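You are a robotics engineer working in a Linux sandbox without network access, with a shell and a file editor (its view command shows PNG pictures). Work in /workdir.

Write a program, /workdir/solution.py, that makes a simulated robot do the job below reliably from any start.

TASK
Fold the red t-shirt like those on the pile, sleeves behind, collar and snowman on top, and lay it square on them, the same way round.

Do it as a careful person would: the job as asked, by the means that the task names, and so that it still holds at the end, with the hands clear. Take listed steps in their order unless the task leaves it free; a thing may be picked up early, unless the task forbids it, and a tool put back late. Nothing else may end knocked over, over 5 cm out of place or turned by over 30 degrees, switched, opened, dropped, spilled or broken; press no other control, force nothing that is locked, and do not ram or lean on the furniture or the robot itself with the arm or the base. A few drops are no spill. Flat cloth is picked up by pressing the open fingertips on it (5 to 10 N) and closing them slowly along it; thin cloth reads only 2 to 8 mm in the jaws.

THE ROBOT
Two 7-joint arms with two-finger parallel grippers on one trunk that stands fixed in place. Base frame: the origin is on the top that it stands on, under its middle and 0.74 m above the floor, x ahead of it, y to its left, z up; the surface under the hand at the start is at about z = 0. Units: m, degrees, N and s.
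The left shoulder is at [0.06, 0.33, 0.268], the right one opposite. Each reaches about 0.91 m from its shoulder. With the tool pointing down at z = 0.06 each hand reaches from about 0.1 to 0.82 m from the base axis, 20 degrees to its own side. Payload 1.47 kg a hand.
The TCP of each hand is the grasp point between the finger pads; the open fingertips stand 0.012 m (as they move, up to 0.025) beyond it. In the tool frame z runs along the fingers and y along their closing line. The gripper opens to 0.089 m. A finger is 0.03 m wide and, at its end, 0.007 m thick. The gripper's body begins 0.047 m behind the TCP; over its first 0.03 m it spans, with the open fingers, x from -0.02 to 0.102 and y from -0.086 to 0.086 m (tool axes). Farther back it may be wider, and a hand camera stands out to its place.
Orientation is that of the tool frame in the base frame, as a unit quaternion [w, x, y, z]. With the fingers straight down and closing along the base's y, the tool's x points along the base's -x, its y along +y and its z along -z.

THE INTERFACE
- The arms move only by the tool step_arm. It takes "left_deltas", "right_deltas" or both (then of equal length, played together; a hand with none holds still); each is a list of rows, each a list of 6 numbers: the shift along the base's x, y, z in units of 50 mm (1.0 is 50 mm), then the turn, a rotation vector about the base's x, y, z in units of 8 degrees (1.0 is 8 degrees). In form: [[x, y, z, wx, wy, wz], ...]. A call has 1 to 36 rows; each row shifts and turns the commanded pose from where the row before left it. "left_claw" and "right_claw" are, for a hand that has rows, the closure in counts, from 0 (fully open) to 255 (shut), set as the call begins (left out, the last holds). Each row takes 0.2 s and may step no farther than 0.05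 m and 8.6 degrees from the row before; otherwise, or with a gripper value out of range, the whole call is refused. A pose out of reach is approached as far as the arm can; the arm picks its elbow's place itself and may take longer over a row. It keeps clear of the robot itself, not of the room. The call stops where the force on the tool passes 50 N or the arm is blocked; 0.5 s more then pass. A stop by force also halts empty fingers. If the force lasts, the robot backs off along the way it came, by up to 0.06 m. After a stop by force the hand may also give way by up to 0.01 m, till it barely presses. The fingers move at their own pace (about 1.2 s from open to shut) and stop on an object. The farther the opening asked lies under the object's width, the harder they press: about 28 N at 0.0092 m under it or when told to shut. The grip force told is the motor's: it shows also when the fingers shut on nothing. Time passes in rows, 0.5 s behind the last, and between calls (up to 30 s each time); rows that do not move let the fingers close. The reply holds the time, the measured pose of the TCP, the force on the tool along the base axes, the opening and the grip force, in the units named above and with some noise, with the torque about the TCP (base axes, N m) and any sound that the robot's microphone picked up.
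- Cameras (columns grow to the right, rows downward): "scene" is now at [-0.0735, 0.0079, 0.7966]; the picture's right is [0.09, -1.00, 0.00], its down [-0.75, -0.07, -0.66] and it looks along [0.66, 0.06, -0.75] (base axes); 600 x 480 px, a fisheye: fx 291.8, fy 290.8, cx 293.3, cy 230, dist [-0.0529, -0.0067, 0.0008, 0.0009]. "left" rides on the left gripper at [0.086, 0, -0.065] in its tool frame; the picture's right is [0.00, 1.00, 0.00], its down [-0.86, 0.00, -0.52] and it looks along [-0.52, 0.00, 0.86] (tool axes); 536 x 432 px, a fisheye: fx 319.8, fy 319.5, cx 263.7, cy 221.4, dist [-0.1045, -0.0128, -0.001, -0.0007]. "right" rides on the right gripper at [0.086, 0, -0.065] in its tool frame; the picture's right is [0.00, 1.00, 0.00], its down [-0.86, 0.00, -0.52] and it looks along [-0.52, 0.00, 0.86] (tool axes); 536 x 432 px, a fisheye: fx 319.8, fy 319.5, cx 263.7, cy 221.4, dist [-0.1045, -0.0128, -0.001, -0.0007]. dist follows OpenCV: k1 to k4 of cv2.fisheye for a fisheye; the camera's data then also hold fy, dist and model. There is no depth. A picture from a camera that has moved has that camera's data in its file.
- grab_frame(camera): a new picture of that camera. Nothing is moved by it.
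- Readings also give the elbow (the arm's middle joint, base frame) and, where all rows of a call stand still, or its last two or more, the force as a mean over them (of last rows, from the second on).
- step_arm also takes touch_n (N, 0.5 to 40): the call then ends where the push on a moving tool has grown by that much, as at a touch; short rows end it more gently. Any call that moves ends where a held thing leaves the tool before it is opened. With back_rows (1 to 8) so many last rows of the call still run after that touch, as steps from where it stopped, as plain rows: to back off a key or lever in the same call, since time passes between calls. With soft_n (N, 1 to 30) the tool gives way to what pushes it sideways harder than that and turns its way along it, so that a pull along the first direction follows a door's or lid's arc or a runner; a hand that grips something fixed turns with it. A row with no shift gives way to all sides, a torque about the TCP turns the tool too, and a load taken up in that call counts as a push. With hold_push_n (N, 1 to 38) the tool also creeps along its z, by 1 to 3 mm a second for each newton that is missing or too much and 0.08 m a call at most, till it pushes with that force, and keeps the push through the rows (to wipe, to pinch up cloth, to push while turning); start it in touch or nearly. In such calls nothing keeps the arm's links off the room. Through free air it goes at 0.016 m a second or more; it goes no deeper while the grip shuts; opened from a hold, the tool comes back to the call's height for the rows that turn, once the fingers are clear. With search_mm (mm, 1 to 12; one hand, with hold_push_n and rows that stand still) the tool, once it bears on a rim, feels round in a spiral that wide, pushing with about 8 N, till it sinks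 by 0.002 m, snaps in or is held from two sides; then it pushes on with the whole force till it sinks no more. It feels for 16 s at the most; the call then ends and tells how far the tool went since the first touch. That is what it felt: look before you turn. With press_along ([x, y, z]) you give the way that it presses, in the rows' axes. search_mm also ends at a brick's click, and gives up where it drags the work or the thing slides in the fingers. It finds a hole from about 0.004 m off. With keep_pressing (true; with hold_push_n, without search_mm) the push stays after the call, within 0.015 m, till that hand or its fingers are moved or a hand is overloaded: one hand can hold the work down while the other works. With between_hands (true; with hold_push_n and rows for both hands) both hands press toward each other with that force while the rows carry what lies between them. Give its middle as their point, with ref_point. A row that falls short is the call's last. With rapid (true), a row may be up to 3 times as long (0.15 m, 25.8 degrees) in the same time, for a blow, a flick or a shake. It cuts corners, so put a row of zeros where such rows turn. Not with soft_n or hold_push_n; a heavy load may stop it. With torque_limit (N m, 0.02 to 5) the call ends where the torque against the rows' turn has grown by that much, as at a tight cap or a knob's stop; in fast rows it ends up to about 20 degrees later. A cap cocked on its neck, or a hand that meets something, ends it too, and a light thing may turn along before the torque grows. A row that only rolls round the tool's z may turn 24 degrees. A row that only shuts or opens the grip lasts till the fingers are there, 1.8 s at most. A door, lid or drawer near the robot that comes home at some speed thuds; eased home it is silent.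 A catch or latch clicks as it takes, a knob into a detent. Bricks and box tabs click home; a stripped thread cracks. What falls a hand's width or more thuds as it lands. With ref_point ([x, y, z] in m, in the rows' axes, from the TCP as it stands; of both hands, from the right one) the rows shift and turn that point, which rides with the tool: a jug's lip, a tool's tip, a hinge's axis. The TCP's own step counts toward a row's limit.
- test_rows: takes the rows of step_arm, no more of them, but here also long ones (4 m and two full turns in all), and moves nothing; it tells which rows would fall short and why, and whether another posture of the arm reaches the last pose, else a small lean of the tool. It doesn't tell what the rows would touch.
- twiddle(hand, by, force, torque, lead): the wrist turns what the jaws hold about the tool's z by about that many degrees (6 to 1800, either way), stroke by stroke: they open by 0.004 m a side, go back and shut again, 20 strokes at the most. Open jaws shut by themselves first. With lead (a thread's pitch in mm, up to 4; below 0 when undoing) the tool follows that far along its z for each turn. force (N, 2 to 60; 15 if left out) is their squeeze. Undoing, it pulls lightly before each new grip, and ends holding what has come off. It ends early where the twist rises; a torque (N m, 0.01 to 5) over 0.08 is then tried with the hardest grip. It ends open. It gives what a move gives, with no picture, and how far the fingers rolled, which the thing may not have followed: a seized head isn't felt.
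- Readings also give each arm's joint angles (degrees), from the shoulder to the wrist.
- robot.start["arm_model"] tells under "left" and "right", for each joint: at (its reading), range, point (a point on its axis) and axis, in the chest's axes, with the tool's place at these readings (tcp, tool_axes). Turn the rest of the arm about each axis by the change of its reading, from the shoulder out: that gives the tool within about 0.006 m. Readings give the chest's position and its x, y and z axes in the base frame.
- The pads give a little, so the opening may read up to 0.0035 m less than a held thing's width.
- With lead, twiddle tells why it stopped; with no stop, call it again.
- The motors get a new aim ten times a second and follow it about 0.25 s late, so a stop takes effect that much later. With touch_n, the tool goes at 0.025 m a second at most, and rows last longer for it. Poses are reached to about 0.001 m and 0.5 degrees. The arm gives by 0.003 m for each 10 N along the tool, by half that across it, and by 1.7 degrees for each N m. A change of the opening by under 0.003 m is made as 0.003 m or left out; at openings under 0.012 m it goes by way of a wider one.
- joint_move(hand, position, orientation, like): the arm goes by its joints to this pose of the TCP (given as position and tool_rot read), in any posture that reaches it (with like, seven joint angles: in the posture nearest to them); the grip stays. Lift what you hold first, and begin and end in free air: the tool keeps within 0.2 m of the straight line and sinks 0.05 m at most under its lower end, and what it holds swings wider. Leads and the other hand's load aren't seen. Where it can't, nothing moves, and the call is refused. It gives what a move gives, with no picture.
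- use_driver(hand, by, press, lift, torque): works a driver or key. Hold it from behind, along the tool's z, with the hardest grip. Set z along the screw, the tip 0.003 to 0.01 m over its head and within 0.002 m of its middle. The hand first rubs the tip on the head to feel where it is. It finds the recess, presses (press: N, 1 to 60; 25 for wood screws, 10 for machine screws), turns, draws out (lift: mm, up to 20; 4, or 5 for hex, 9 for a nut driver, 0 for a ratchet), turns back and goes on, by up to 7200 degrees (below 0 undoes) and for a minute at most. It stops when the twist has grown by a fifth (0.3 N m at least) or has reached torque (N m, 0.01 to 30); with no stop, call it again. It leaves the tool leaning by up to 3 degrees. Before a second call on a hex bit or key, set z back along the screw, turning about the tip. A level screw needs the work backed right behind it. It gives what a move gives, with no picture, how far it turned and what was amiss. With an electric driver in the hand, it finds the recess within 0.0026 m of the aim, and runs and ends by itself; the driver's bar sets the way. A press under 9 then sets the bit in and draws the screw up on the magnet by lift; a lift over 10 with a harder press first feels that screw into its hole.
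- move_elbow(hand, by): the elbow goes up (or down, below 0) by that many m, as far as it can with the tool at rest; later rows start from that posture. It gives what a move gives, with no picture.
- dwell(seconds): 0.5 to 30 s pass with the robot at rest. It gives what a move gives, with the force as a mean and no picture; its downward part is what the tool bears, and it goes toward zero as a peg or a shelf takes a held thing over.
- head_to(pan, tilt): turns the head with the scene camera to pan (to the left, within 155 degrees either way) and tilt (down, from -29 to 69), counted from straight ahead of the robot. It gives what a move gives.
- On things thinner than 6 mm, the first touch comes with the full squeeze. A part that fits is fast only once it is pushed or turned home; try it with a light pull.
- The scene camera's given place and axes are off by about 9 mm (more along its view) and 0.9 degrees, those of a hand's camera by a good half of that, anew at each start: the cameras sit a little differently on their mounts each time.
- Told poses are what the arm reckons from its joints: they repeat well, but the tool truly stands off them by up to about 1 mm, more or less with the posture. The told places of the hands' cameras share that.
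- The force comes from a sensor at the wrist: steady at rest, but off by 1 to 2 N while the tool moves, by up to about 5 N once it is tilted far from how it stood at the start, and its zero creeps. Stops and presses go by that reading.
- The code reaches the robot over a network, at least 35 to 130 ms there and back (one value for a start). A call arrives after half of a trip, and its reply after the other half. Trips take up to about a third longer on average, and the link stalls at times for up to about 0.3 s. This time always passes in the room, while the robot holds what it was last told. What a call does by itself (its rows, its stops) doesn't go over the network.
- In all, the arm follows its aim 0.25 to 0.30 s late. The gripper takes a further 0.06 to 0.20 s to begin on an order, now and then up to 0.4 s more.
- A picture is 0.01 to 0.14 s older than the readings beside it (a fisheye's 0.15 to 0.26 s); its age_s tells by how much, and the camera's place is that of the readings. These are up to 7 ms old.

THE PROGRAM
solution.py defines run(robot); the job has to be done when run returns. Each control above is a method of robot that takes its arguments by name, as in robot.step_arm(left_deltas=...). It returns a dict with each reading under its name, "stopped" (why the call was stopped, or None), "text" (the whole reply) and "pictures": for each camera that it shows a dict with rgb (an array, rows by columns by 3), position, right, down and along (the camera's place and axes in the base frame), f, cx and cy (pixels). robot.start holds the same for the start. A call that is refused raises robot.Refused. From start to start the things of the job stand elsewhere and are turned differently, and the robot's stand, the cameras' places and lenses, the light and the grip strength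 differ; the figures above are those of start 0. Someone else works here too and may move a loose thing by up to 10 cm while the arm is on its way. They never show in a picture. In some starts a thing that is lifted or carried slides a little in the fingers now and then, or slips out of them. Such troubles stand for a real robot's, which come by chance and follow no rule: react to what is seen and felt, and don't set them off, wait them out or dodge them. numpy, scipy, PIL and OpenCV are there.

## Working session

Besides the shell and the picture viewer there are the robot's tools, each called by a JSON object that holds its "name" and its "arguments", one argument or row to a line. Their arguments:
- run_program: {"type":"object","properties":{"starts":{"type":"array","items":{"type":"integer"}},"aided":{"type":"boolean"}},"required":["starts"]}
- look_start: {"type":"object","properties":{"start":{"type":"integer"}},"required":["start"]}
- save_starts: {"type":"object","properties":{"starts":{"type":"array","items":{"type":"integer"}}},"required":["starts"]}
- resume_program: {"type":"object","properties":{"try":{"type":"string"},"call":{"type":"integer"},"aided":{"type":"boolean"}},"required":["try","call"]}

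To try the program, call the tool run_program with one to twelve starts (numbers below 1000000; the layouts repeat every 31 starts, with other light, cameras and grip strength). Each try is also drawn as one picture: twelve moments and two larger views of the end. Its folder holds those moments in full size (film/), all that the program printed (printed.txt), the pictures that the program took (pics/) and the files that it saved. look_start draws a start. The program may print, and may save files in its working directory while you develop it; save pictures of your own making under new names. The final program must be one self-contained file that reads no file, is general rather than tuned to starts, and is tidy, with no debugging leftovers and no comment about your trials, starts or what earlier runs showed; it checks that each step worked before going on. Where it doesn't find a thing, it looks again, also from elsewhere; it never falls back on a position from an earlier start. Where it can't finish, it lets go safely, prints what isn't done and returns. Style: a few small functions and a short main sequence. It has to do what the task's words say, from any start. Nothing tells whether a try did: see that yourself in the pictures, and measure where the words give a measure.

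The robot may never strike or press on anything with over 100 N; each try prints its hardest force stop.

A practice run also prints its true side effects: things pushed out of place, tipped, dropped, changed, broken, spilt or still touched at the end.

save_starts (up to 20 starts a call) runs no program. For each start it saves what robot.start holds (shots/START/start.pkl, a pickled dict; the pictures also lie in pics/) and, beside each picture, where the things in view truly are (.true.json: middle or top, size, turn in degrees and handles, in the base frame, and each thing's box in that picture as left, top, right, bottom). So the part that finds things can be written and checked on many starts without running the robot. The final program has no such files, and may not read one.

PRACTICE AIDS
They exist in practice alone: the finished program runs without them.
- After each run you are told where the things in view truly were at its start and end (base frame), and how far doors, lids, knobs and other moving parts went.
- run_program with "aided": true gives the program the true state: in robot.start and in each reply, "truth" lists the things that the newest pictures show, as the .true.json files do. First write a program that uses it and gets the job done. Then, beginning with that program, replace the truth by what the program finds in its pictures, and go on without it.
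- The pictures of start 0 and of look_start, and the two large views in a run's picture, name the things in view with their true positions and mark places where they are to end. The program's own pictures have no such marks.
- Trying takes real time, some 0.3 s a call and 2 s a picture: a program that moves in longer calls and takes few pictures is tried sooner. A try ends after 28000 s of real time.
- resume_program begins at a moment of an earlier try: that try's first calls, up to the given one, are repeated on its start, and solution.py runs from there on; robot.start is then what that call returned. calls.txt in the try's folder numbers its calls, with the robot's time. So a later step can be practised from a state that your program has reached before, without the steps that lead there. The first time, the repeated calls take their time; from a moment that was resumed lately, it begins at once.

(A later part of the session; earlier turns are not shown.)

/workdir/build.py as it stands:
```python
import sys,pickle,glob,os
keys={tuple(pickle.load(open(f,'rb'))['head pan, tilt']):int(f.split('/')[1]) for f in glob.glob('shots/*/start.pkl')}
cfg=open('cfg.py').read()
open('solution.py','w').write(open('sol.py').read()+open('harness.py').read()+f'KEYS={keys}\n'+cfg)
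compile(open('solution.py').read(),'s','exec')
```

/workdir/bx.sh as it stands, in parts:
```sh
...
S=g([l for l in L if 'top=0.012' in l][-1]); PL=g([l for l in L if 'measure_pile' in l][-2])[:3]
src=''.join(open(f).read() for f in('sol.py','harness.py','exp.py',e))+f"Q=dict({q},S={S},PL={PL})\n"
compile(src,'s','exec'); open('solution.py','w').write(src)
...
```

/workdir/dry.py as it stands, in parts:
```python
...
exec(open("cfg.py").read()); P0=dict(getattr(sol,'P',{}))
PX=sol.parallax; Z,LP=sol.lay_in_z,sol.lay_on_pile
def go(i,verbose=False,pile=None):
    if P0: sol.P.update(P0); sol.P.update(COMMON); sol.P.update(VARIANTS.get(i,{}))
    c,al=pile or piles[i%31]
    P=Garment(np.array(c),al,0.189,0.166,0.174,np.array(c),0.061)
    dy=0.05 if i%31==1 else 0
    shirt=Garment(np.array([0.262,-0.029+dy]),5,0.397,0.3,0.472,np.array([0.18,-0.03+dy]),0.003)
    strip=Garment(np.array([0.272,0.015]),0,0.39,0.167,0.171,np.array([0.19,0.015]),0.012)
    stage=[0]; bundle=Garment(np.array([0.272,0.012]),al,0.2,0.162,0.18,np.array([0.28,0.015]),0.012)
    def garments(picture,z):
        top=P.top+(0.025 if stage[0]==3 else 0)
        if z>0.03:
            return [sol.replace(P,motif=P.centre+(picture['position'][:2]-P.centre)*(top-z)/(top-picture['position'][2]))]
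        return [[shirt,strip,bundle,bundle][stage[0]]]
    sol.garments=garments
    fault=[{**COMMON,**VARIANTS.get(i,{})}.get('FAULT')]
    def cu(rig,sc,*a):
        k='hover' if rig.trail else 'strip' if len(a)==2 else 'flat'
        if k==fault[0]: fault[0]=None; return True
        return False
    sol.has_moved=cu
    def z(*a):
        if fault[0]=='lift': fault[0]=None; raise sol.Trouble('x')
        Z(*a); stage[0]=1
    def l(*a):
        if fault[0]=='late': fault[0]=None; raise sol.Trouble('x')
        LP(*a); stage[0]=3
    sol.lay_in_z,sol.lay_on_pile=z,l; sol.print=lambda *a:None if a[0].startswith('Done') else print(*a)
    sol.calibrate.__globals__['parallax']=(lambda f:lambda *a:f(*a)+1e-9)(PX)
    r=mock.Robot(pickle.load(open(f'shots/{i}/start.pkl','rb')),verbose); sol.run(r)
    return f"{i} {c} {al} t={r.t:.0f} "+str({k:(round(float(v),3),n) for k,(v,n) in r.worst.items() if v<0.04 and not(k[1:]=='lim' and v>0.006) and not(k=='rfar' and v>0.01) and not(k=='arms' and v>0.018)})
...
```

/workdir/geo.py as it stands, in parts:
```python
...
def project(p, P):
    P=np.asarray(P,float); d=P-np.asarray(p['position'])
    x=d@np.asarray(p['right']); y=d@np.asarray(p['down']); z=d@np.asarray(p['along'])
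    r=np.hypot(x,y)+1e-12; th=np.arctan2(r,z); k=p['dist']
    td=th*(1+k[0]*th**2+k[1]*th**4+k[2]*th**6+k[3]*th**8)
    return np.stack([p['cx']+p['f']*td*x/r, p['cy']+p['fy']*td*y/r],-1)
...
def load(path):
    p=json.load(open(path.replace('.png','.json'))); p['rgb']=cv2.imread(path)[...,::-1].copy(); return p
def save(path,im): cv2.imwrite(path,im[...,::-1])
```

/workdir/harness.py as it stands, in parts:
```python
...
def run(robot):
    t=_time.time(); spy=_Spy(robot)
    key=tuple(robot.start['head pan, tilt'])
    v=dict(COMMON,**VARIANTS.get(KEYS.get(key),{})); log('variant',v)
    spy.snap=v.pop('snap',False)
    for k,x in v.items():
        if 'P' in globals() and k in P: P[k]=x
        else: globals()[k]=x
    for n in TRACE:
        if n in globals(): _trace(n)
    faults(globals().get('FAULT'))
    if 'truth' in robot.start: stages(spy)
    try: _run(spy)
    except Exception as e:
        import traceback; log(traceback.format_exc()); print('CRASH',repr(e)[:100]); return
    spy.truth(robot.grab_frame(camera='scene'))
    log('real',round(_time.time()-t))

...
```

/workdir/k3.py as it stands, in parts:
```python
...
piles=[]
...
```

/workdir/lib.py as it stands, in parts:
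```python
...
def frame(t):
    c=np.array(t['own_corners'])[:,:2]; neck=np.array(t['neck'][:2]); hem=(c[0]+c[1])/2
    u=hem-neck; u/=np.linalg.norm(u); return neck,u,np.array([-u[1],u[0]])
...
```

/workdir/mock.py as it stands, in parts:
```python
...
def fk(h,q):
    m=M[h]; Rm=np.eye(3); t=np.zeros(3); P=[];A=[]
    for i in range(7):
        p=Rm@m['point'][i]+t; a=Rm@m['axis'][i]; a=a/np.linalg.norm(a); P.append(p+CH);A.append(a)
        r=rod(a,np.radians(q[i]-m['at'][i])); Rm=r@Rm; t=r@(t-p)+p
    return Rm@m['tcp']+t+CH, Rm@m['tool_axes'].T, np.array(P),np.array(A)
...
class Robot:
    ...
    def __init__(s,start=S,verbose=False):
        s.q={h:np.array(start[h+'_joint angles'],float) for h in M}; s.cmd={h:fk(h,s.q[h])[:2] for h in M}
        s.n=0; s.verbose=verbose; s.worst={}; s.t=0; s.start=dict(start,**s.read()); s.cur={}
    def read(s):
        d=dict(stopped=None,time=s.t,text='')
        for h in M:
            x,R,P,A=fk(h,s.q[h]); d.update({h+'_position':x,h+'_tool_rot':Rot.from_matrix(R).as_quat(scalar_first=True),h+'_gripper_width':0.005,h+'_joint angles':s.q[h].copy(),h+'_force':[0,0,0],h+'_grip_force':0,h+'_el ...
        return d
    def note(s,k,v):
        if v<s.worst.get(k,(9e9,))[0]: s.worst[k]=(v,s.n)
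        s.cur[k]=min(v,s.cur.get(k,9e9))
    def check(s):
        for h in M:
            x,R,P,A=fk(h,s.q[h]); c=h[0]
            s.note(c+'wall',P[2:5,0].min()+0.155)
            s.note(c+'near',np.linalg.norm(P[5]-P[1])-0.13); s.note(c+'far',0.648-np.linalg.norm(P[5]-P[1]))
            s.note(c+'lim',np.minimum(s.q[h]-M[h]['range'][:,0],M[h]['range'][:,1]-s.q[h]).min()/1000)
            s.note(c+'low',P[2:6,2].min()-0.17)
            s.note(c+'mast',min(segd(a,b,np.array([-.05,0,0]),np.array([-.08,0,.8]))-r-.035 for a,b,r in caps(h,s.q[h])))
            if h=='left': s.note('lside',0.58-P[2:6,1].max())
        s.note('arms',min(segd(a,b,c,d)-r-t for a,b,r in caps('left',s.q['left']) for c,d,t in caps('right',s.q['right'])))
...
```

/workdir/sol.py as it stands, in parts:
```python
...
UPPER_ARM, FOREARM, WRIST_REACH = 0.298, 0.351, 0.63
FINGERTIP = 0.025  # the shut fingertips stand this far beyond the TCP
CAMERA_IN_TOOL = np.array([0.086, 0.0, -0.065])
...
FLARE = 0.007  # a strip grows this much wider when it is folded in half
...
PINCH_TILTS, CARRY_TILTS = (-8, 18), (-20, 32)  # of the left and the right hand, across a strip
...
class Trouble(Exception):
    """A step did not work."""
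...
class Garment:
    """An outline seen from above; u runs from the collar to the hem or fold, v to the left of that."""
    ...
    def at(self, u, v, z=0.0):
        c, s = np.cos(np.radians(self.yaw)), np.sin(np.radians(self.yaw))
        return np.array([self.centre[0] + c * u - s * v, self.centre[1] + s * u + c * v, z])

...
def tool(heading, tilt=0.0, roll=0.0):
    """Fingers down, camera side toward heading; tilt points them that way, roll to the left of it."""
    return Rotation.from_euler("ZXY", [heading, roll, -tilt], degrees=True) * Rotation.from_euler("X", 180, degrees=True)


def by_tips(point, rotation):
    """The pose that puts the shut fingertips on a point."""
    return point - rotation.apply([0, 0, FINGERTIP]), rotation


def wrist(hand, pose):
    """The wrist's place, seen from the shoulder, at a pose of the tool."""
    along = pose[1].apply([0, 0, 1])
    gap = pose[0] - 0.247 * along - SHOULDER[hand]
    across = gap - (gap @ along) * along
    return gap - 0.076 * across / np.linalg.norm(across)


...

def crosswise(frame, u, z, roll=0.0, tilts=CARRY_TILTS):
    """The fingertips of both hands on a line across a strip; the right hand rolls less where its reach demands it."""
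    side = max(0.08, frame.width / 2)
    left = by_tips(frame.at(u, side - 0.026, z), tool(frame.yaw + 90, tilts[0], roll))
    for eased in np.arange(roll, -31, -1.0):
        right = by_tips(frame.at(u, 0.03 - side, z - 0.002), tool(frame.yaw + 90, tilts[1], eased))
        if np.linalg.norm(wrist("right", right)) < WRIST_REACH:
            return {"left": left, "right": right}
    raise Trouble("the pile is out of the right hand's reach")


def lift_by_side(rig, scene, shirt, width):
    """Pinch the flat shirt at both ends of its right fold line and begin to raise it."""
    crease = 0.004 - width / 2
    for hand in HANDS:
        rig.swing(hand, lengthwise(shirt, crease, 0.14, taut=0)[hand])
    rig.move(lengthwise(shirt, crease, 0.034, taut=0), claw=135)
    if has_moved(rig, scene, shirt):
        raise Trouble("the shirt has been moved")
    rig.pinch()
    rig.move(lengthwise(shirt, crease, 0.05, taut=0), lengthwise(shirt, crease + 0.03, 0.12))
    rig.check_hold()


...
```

```bash
cd /workdir && grep -l "leant" runs/*/log.txt | tr '\n' ' '; grep -h "    !" runs/04[0-6]*/log.txt | sort | uniq -c | sort -rn | head; ls runs/048_start55/pics | tail -4; python3 - <<'EOF'
import mock,numpy as np
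q=np.array([26.3, 18.0, -67.9, 129.6, 23.3, 86.5, 64.6])
x,R,P,A=mock.fk('left',q); print(x.round(3)); print(P.round(3)); print(A.round(2))
EOF
grep -h "step_arm" runs/046_start24/log.txt | tail -12 | cut -c1-140
```

```text
runs/008_start2/log.txt runs/010_start0/log.txt runs/010_start16/log.txt runs/010_start26/log.txt runs/010_start3/log.txt       1     ! stopped in row 22 (left hand): the arm was blocked (arm near the other arm); the commanded pose is now the measured one
      1     ! right hand out of reach, approached as far as the arm can: row 1 (row 1: the arm would meet the other arm; short by 0.023 m and 3.0 degrees)
      1     ! right hand out of reach, approached as far as the arm can: row 1 (row 1: the arm would meet the other arm; short by 0.009 m and 0.0 degrees)
      1     ! left hand out of reach, approached as far as the arm can: row 5 (row 5: the arm would meet the robot's body; short by 0.009 m and 0.0 degrees)
079_scene.json
079_scene.png
080_left.json
080_left.png
[0.309 0.471 0.116]
[[0.06  0.33  0.268]
 [0.06  0.33  0.268]
 [0.141 0.29  0.547]
 [0.18  0.325 0.541]
 [0.365 0.557 0.353]
 [0.365 0.557 0.353]
 [0.361 0.553 0.23 ]]
[[ 0.    0.   -1.  ]
 [ 0.44  0.9   0.  ]
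 [-0.28  0.14 -0.95]
 [-0.62  0.73  0.29]
 [-0.39 -0.61  0.7 ]
 [-0.84  0.54  0.  ]
 [ 0.35  0.55  0.76]]
55 step_arm t=98.0  | l [0.28,0.068,0.03] Fx-0.8 Fz6.5 w0.0071 g24.6 q[42,0,8,160,16,16,126] | r [0.281,-0.047,0.032] Fx0.3 Fz7.4 w0.0076 g2
56 step_arm t=99.7  | l [0.277,0.072,0.116] Fx-0.1 Fz-0.2 w0.0071 g24.6 q[44,-22,3,162,21,31,120] | r [0.278,-0.051,0.111] Fx0.1 Fz-0.7 w0.0
57 step_arm t=101.7  | l [0.282,0.072,0.278] Fx-0.4 Fz-0.2 w0.0071 g24.4 q[40,-36,3,144,14,63,127] | r [0.284,-0.052,0.273] Fx-0.1 Fz-0.2 w0
58 step_arm t=106.7  | l [0.191,0.416,0.268] Fx0.5 Fz0.1 w0.0071 g24.7 q[18,-24,-52,133,-1,117,101] | r [0.239,0.302,0.266] Fx-0.7 Fz-0.5 w0
60 step_arm t=109.4  | l [0.167,0.405,0.211] Fx0.6 Fz0.0 w0.0071 g24.0 q[17,-25,-54,143,-4,108,100] | r [0.218,0.292,0.208] Fx-0.7 Fz-0.2 w0
61 step_arm t=111.7  | l [0.242,0.44,0.203] Fx-0.5 Fz0.5 w0.0071 g23.4 q[22,-14,-57,133,0,100,92] | r [0.289,0.325,0.202] Fx-0.8 Fz-0.6 w0.0
62 step_arm t=114.0  | l [0.295,0.465,0.139] Fx0.3 Fz0.0 w0.0071 g24.0 q[23,3,-60,132,10,85,78] | r [0.34,0.349,0.139] Fx-0.4 Fz-0.6 w0.0069
63 step_arm t=115.6  | l [0.322,0.478,0.102] Fx-0.2 Fz0.2 w0.0071 g24.1 q[21,18,-60,128,21,82,67] | r [0.364,0.361,0.102] Fx-1.4 Fz1.9 w0.00
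64 step_arm t=117.7  | l [0.322,0.478,0.102] Fx-0.6 Fz0.1 w0.03 g0.0 q[21,18,-60,128,21,82,67] | r [0.364,0.362,0.101] Fx0.0 Fz-0.5 w0.03 g0
65 step_arm t=119.7  | l [0.321,0.477,0.205] Fx-0.4 Fz0.1 w0.03 g0.0 q[22,-24,-54,134,-5,81,93] | r [0.368,0.362,0.201] Fx-0.1 Fz-0.3 w0.03 
66 step_arm t=122.7  | l [0.321,0.477,0.205] Fx-0.3 Fz0.1 w0.03 g0.1 q[22,-24,-54,134,-5,81,93] | r [0.35,-0.05,0.249] Fx0.0 Fz-0.3 w0.03 g0
69 step_arm t=128.8  | l [0.42,0.08,0.33] Fx-0.5 Fz0.3 w0.0888 g0.1 q[36,-8,-1,109,0,79,125] | r [0.36,-0.3,0.27] Fx0.2 Fz-0.1 w0.0888 g0.0 
```

```bash
cd /workdir && python3 - <<'EOF'
import glob
from PIL import Image
f=sorted(glob.glob('runs/048_start55/pics/*scene.png'))[-1]
im=Image.open(f); im.resize((1200,960),Image.LANCZOS).save('tmp/w.png'); print(f)
EOF
```

```text
runs/048_start55/pics/079_scene.png
```

View /workdir/tmp/w.png

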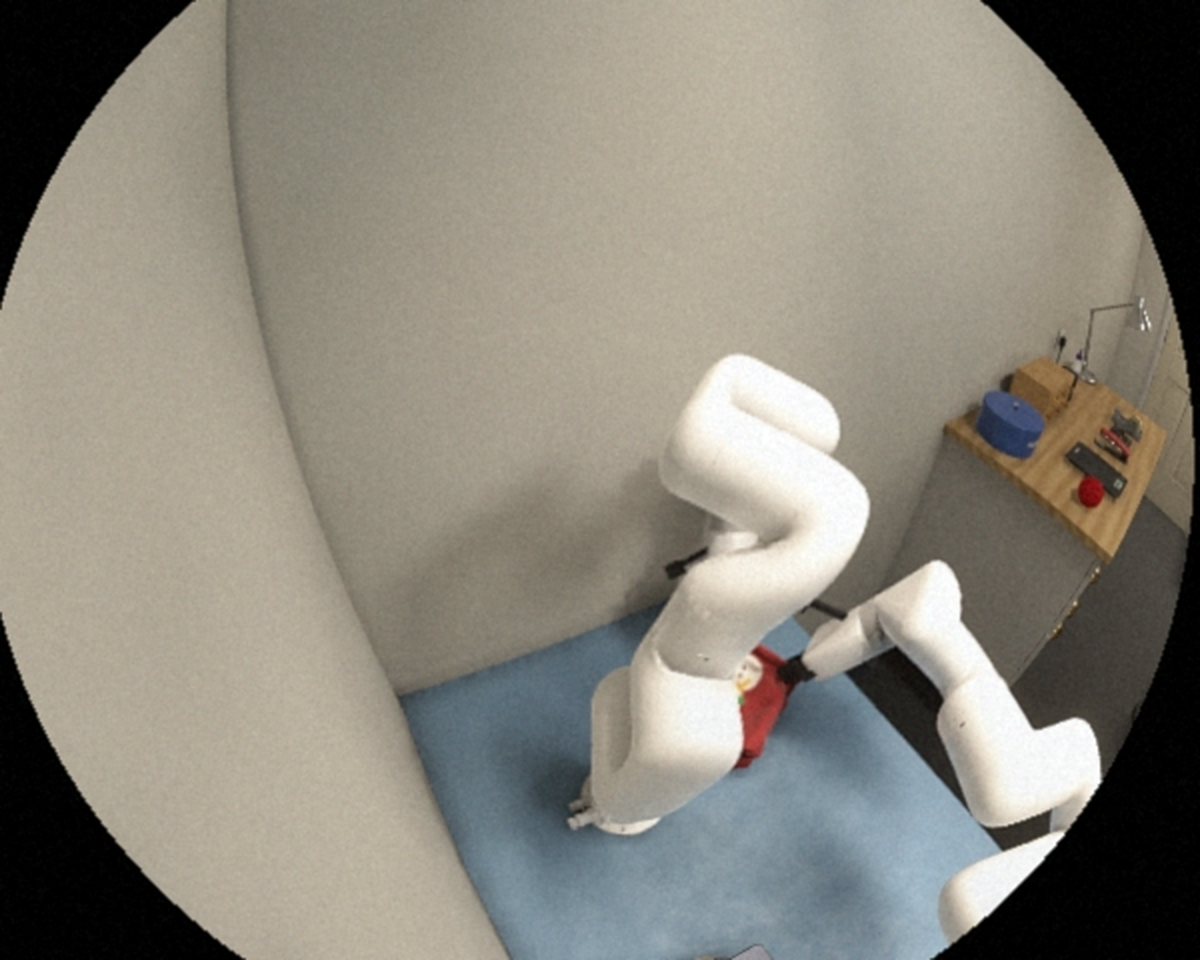

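```bash
cd /workdir && cat geo.py | head -40; python3 - <<'EOF'
import geo,numpy as np,cv2
p=geo.load('runs/048_start55/pics/079_scene.png')
xs=np.arange(0.75,-0.3,-0.001); ys=np.arange(0.9,0.0,-0.001); X,Y=np.meshgrid(xs,ys,indexing='ij')
uv=geo.project(p,np.dstack([X,Y,0*X])).astype(np.float32)
im=cv2.remap(p['rgb'],uv[...,0],uv[...,1],cv2.INTER_LINEAR).astype(int)
blue=(im[...,2]>im[...,0]+12)
for x in (-0.15,-0.1,0,0.1,0.2,0.3,0.35):
    i=np.argmin(abs(xs-x)); print(x, ys[np.argmax(blue[i])].round(3))
for y in (0.6,0.5,0.3,0.1):
    j=np.argmin(abs(ys-y)); print('y',y, xs[blue[:,j]].min().round(3), xs[blue[:,j]].max().round(3))
EOF
```

```text
import numpy as np, cv2, json
def project(p, P):
    P=np.asarray(P,float); d=P-np.asarray(p['position'])
    x=d@np.asarray(p['right']); y=d@np.asarray(p['down']); z=d@np.asarray(p['along'])
    r=np.hypot(x,y)+1e-12; th=np.arctan2(r,z); k=p['dist']
    td=th*(1+k[0]*th**2+k[1]*th**4+k[2]*th**6+k[3]*th**8)
    return np.stack([p['cx']+p['f']*td*x/r, p['cy']+p['fy']*td*y/r],-1)
def top(p,z=0,x=(-0.05,0.6),y=(-0.4,0.6),s=0.001):
    X,Y=np.meshgrid(np.arange(x[1],x[0],-s),np.arange(y[1],y[0],-s),indexing='ij')
    uv=project(p,np.stack([X,Y,np.full_like(X,z)],-1)).astype(np.float32)
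    return cv2.remap(p['rgb'],uv[...,0],uv[...,1],cv2.INTER_CUBIC)
def grid(im,x=(-0.05,0.6),y=(-0.4,0.6),s=0.001,step=0.05):
    im=im.copy()
    for v in np.arange(np.ceil(x[0]/step)*step,x[1],step):
        r=int(round((x[1]-v)/s)); cv2.line(im,(0,r),(12,r),(255,255,0),1); cv2.putText(im,f'{v:.2f}',(14,r+4),0,0.35,(255,255,0),1)
        for w in np.arange(np.ceil(y[0]/step)*step,y[1],step):
            c=int(round((y[1]-w)/s)); cv2.circle(im,(c,r),1,(255,255,0),-1)
    for w in np.arange(np.ceil(y[0]/step)*step,y[1],step):
        c=int(round((y[1]-w)/s)); cv2.putText(im,f'{w:.2f}',(c-14,12),0,0.35,(255,255,0),1)
    return im
def load(path):
    p=json.load(open(path.replace('.png','.json'))); p['rgb']=cv2.imread(path)[...,::-1].copy(); return p
def save(path,im): cv2.imwrite(path,im[...,::-1])
-0.15 0.654
-0.1 0.658
0 0.66
0.1 0.658
0.2 0.66
0.3 0.305
0.35 0.336
y 0.6 -0.178 0.231
y 0.5 -0.178 0.517
y 0.3 -0.18 0.518
y 0.1 -0.034 0.516
```

```bash
cd /workdir && python3 - <<'EOF'
s=open('mock.py').read()
s=s.replace("if h=='left': s.note('lside',0.58-P[2:6,1].max())","if h=='left': s.note('lside',0.653-max(P[5,1]+0.05,P[5,1]+0.1*A[5,1]+0.05*np.sqrt(1-A[5,1]**2))); s.trace.append((s.n,x.round(3),P[5,1].round(3),A[5].round(2),round(0.653-max(P[5,1]+0.05,P[5,1]+0.1*A[5,1]+0.05*np.sqrt(1-A[5,1]**2)),3)))")
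s=s.replace("s.cur={}\n    def read","s.cur={}; s.trace=Robot.T=[]\n    def read")
open('mock.py','w').write(s)
EOF
python3 - <<'EOF'
import mock,numpy as np,dry
def cl(q):
    x,R,P,A=mock.fk('left',np.array(q,float)); return P[5,1].round(3),A[5].round(2),round(0.653-(P[5,1]+0.1*A[5,1]+0.05*np.sqrt(1-A[5,1]**2)),3)
print('contact',cl([26.3, 18.0, -67.9, 129.6, 23.3, 86.5, 64.6]))
for q in ([18,-24,-52,133,-1,117,101],[17,-25,-54,143,-4,108,100],[22,-14,-57,133,0,100,92],[23,3,-60,132,10,85,78],[21,18,-60,128,21,82,67],[22,-24,-54,134,-5,81,93]): print('046',cl(q))
print(dry.go(24))
for t in mock.Robot.T:
    if 55<=t[0]<=59 and t[4]<0.05: print(*t)
for i in (16,15,20,29,23,4,8,19,9,13,25): print(dry.go(i))
EOF
```

```text
contact (np.float64(0.557), array([-0.84,  0.54,  0.  ]), np.float64(-0.001))
046 (np.float64(0.549), array([-0.49,  0.82, -0.31]), np.float64(-0.007))
046 (np.float64(0.536), array([-0.5 ,  0.81, -0.29]), np.float64(0.006))
046 (np.float64(0.547), array([-0.55,  0.81, -0.2 ]), np.float64(-0.004))
046 (np.float64(0.544), array([-0.69,  0.72, -0.08]), np.float64(0.003))
046 (np.float64(0.55), array([-0.8 ,  0.6 ,  0.02]), np.float64(0.003))
046 (np.float64(0.54), array([-0.44,  0.86, -0.26]), np.float64(0.001))
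24 [0.272, 0.386] 25.0 t=102 {'lside': (-0.028, 55), 'arms': (0.013, 51)}
55 [0.228 0.366 0.274] 0.513 [-0.4   0.81 -0.43] 0.029
55 [0.214 0.383 0.274] 0.533 [-0.43  0.8  -0.42] 0.01
55 [0.199 0.401 0.274] 0.553 [-0.46  0.79 -0.42] -0.009
55 [0.185 0.418 0.274] 0.572 [-0.49  0.77 -0.41] -0.028
56 [0.18  0.415 0.267] 0.569 [-0.49  0.77 -0.41] -0.025
56 [0.174 0.411 0.26 ] 0.565 [-0.48  0.77 -0.41] -0.021
56 [0.169 0.407 0.252] 0.562 [-0.48  0.77 -0.42] -0.018
56 [0.164 0.404 0.245] 0.558 [-0.48  0.77 -0.42] -0.014
56 [0.163 0.404 0.235] 0.558 [-0.49  0.77 -0.41] -0.014
56 [0.163 0.404 0.225] 0.557 [-0.5   0.77 -0.4 ] -0.013
56 [0.163 0.404 0.215] 0.556 [-0.51  0.77 -0.38] -0.012
57 [0.172 0.408 0.216] 0.558 [-0.51  0.77 -0.38] -0.014
57 [0.181 0.412 0.217] 0.56 [-0.52  0.77 -0.37] -0.016
57 [0.19  0.416 0.218] 0.562 [-0.52  0.77 -0.36] -0.018
57 [0.199 0.42  0.219] 0.564 [-0.52  0.77 -0.35] -0.02
57 [0.209 0.425 0.216] 0.565 [-0.53  0.78 -0.34] -0.021
57 [0.219 0.43  0.212] 0.566 [-0.53  0.78 -0.33] -0.023
57 [0.229 0.434 0.209] 0.567 [-0.54  0.78 -0.33] -0.023
57 [0.239 0.439 0.206] 0.568 [-0.55  0.78 -0.32] -0.024
57 [0.247 0.443 0.199] 0.568 [-0.56  0.77 -0.3 ] -0.024
57 [0.255 0.446 0.193] 0.568 [-0.57  0.77 -0.29] -0.024
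57 [0.263 0.45  0.186] 0.568 [-0.59  0.76 -0.27] -0.024
57 [0.271 0.454 0.179] 0.568 [-0.6   0.76 -0.26] -0.023
57 [0.276 0.456 0.17 ] 0.566 [-0.63  0.74 -0.23] -0.021
57 [0.282 0.459 0.161] 0.564 [-0.66  0.72 -0.21] -0.018
57 [0.287 0.461 0.152] 0.559 [-0.72  0.68 -0.14] -0.011
57 [0.292 0.464 0.143] 0.555 [-0.78  0.62 -0.07] -0.003
57 [0.298 0.466 0.135] 0.554 [-0.81  0.58 -0.03] -0.0
57 [0.303 0.469 0.128] 0.555 [-0.83  0.56 -0.01] 0.001
57 [0.309 0.472 0.12 ] 0.556 [-0.84  0.53  0.01] 0.002
57 [0.315 0.474 0.113] 0.557 [-0.86  0.52  0.02] 0.002
57 [0.32  0.477 0.105] 0.558 [-0.86  0.5   0.03] 0.001
58 [0.32  0.477 0.105] 0.558 [-0.86  0.5   0.03] 0.001
59 [0.326 0.48  0.119] 0.562 [-0.86  0.52  0.02] -0.003
59 [0.332 0.483 0.132] 0.565 [-0.85  0.53  0.01] -0.007
59 [0.338 0.485 0.145] 0.569 [-0.84  0.54  0.  ] -0.012
59 [0.334 0.483 0.161] 0.563 [-0.81  0.59 -0.08] -0.009
59 [0.329 0.481 0.177] 0.57 [-0.6   0.75 -0.27] -0.025
59 [0.324 0.479 0.192] 0.566 [-0.51  0.8  -0.32] -0.023
59 [0.32  0.477 0.208] 0.561 [-0.45  0.83 -0.34] -0.018
16 [0.276, 0.336] 31.0 t=101 {'lwall': (0.023, 56), 'lside': (0.001, 59), 'arms': (0.013, 51)}
15 [0.285, 0.386] 8.0 t=102 {'lside': (0.0, 55), 'arms': (0.013, 51)}
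20 [0.28, 0.35] 22.0 t=102 {'lside': (0.005, 55), 'arms': (0.013, 51)}
29 [0.327, 0.375] 9.0 t=102 {'lside': (0.015, 55), 'arms': (0.013, 51)}
23 [0.357, 0.366] 7.0 t=102 {'lside': (0.032, 55), 'arms': (0.013, 51)}
4 [0.309, 0.38] 6.0 t=102 {'lside': (0.014, 55), 'arms': (0.013, 51)}
8 [0.293, 0.384] -2.0 t=102 {'lside': (0.029, 55), 'arms': (0.013, 51)}
19 [0.343, 0.379] -3.0 t=102 {'arms': (0.013, 51)}
9 [0.318, 0.307] 25.0 t=101 {'arms': (0.013, 51)}
13 [0.322, 0.348] 6.0 t=101 {'arms': (0.013, 51)}
25 [0.269, 0.375] 2.0 t=102 {'lside': (0.02, 55), 'arms': (0.013, 51)}
```

```bash
cd /workdir && python3 - <<'EOF'
s=open('sol.py').read()
i=s.index("def crosswise"); j=s.index("def lift_by_side")
s=s[:i]+'''def crosswise(frame, u, z, roll=0, tilts=CARRY_TILTS):
    """The fingertips of both hands on a line across a strip.

    The left hand tilts less where its wrist would near the side wall; the right rolls less where its reach demands it.
    """
    side, heading = max(0.08, frame.width / 2), frame.yaw + 90
    lefts = (by_tips(frame.at(u, side - 0.026, z), tool(heading, eased, roll)) for eased in range(tilts[0], 6))
    rights = (by_tips(frame.at(u, 0.03 - side, z - 0.002), tool(heading, tilts[1], eased)) for eased in np.arange(roll, -31, -1))
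    left = next((pose for pose in lefts if wrist("left", pose)[1] < WRIST_ROOM), None)
    right = next((pose for pose in rights if np.linalg.norm(wrist("right", pose)) < WRIST_REACH), None)
    if not (left and right):
        raise Trouble("the pile is out of the hands' reach")
    return {"left": left, "right": right}


'''+s[j:]
s=s.replace("FINGERTIP = 0.025","WRIST_ROOM = 0.2  # how far the left wrist may go outward from its shoulder\nFINGERTIP = 0.025")
open('sol.py','w').write(s)
m=open('mock.py').read()
i=m.index("if h=='left': s.note('lside'"); j=m.index("\n",i)
m=m[:i]+"if h=='left': s.note('lside',0.557-P[5,1]); s.trace.append((s.n,x.round(3),P[5,1].round(3)))"+m[j:]
open('mock.py','w').write(m)
h=open('harness.py').read()
h=h.replace("    for n in TRACE:","    crosswise.__defaults__=(0,CARRY_TILTS)\n    for n in TRACE:")
open('harness.py','w').write(h)
d=open('dry.py').read()
d=d.replace("    c,al=pile or piles[i%31]","    for k,v in {**G0,**COMMON,**VARIANTS.get(i,{})}.items(): setattr(sol,k,v)\n    sol.crosswise.__defaults__=(0,sol.CARRY_TILTS)\n    c,al=pile or piles[i%31]").replace("PX=sol.parallax","G0={k:getattr(sol,k) for k in('FLARE','PINCH_TILTS','CARRY_TILTS')}; PX=sol.parallax")
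open('dry.py','w').write(d)
EOF
cat > cfg.py <<'EOF'
COMMON=dict(FLARE=0.010,CARRY_TILTS=(-20,40))
VARIANTS={}
TRACE=['nearest','measure_pile']
EOF
python3 dry.py 24 16 15 20 1 23 10 19 29 9 26; python3 - <<'EOF'
import sol,numpy as np
from k3 import piles
for i in (24,16,15,20,29,1):
    c,al=piles[i]; g=sol.Garment(np.array(c),al,0.189,0.165)
    o=[]
    for u,z,r in((-0.085,0.26,55),(-0.11,0.2,55),(0,0.17,42),(0.068,0.086,35),(0.088,0.126,35),(0.073,0.186,20)):
        p=sol.crosswise(g,u,z,r); e=[(p[h][1]*sol.tool(0).inv()).as_euler('ZXY',degrees=True) for h in sol.HANDS]
        o.append((round(-e[0][2]),round(e[1][1])))
    print(i,o)
EOF
```

```text
24 [0.272, 0.386] 25.0 t=102 {'lside': (0.013, 55), 'arms': (0.013, 51)}
16 [0.276, 0.336] 31.0 t=101 {'lwall': (0.023, 56), 'lside': (0.029, 59), 'arms': (0.013, 51)}
15 [0.285, 0.386] 8.0 t=102 {'lside': (0.016, 55), 'arms': (0.013, 51)}
20 [0.28, 0.35] 22.0 t=102 {'lside': (0.029, 59), 'arms': (0.013, 51)}
1 [0.25, 0.424] -20.0 t=103 {'arms': (0.013, 51)}
23 [0.357, 0.366] 7.0 t=102 {'arms': (0.013, 51)}
10 [0.337, 0.364] -24.0 t=102 {'arms': (0.013, 51)}
19 [0.343, 0.379] -3.0 t=102 {'arms': (0.013, 51)}
29 [0.327, 0.375] 9.0 t=102 {'lside': (0.035, 55), 'arms': (0.013, 51)}
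9 [0.318, 0.307] 25.0 t=101 {'arms': (0.013, 51)}
26 [0.286, 0.363] -28.0 t=102 {'arms': (0.013, 51)}
24 [(-12, 48), (-16, 55), (-9, 25), (-6, 10), (-4, 4), (-13, 5)]
16 [(-13, 54), (-20, 55), (-16, 29), (-13, 14), (-10, 8), (-20, 9)]
15 [(-20, 55), (-20, 55), (-18, 42), (-17, 33), (-16, 26), (-19, 20)]
20 [(-16, 55), (-20, 55), (-17, 38), (-15, 21), (-13, 15), (-20, 16)]
29 [(-19, 55), (-20, 55), (-18, 42), (-17, 24), (-16, 17), (-20, 18)]
1 [(-20, 55), (-20, 55), (-20, 42), (-20, 35), (-20, 35), (-20, 20)]
```

```bash
cd /workdir && cat > cfg.py <<'EOF'
COMMON=dict(FLARE=0.010,CARRY_TILTS=(-20,39))
VARIANTS={k:dict(CARRY_TILTS=(-20,46)) for k in (9,16,15,24,10,23)}
TRACE=['nearest','measure_pile']
EOF
python3 dry.py 9 16 15 24 10 23; python3 build.py; cat st.py; grep -l "near the other arm" runs/04*/log.txt
```

```text
9 [0.318, 0.307] 25.0 t=101 {'arms': (0.013, 51)}
16 [0.276, 0.336] 31.0 t=101 {'lwall': (0.023, 56), 'lside': (0.029, 59), 'arms': (0.013, 51)}
15 [0.285, 0.386] 8.0 t=102 {'lside': (0.016, 55), 'arms': (0.013, 51)}
24 [0.272, 0.386] 25.0 t=102 {'lside': (0.013, 55), 'arms': (0.013, 51)}
10 [0.337, 0.364] -24.0 t=102 {'arms': (0.013, 51)}
23 [0.357, 0.366] 7.0 t=102 {'arms': (0.013, 51)}
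import sys,glob,re,json
for pat in sys.argv[1:]:
  rows=[]
  for d in sorted(glob.glob(f'runs/{pat}_start*'),key=lambda d:int(d.split('start')[1])):
    L=open(d+'/log.txt').read().split('\n')
    S={l.split()[1]:json.loads(l.split(None,2)[2]) for l in L if l.startswith('   S ')}
    if 'end' not in S: continue
    mp=[l for l in L if 'measure_pile' in l][-1]; g=lambda l,k:round(1000*float(re.search(' '+k+r'=([-\d.]+)',l).group(1)))
    f=lambda k:' '.join('%d'%S[s][k][1] for s in S)
    rows.append((L[0][8:],f"{d.split('start')[1]:>2} hR {f(0)} | hL {f(1)} | sL {f(2)} | sR {f(3)} | u hem {S['end'][0][0]} {S['end'][1][0]} neck {S['end'][4][:2]} W{g(mp,'W')} sp{g(mp,'span')} L{g(mp,'L')}"))
  last=None
  for v,r in sorted(rows,key=lambda x:x[0]):
    if v!=last: print(v); last=v
    print(r)
runs/042_start1/log.txt
```

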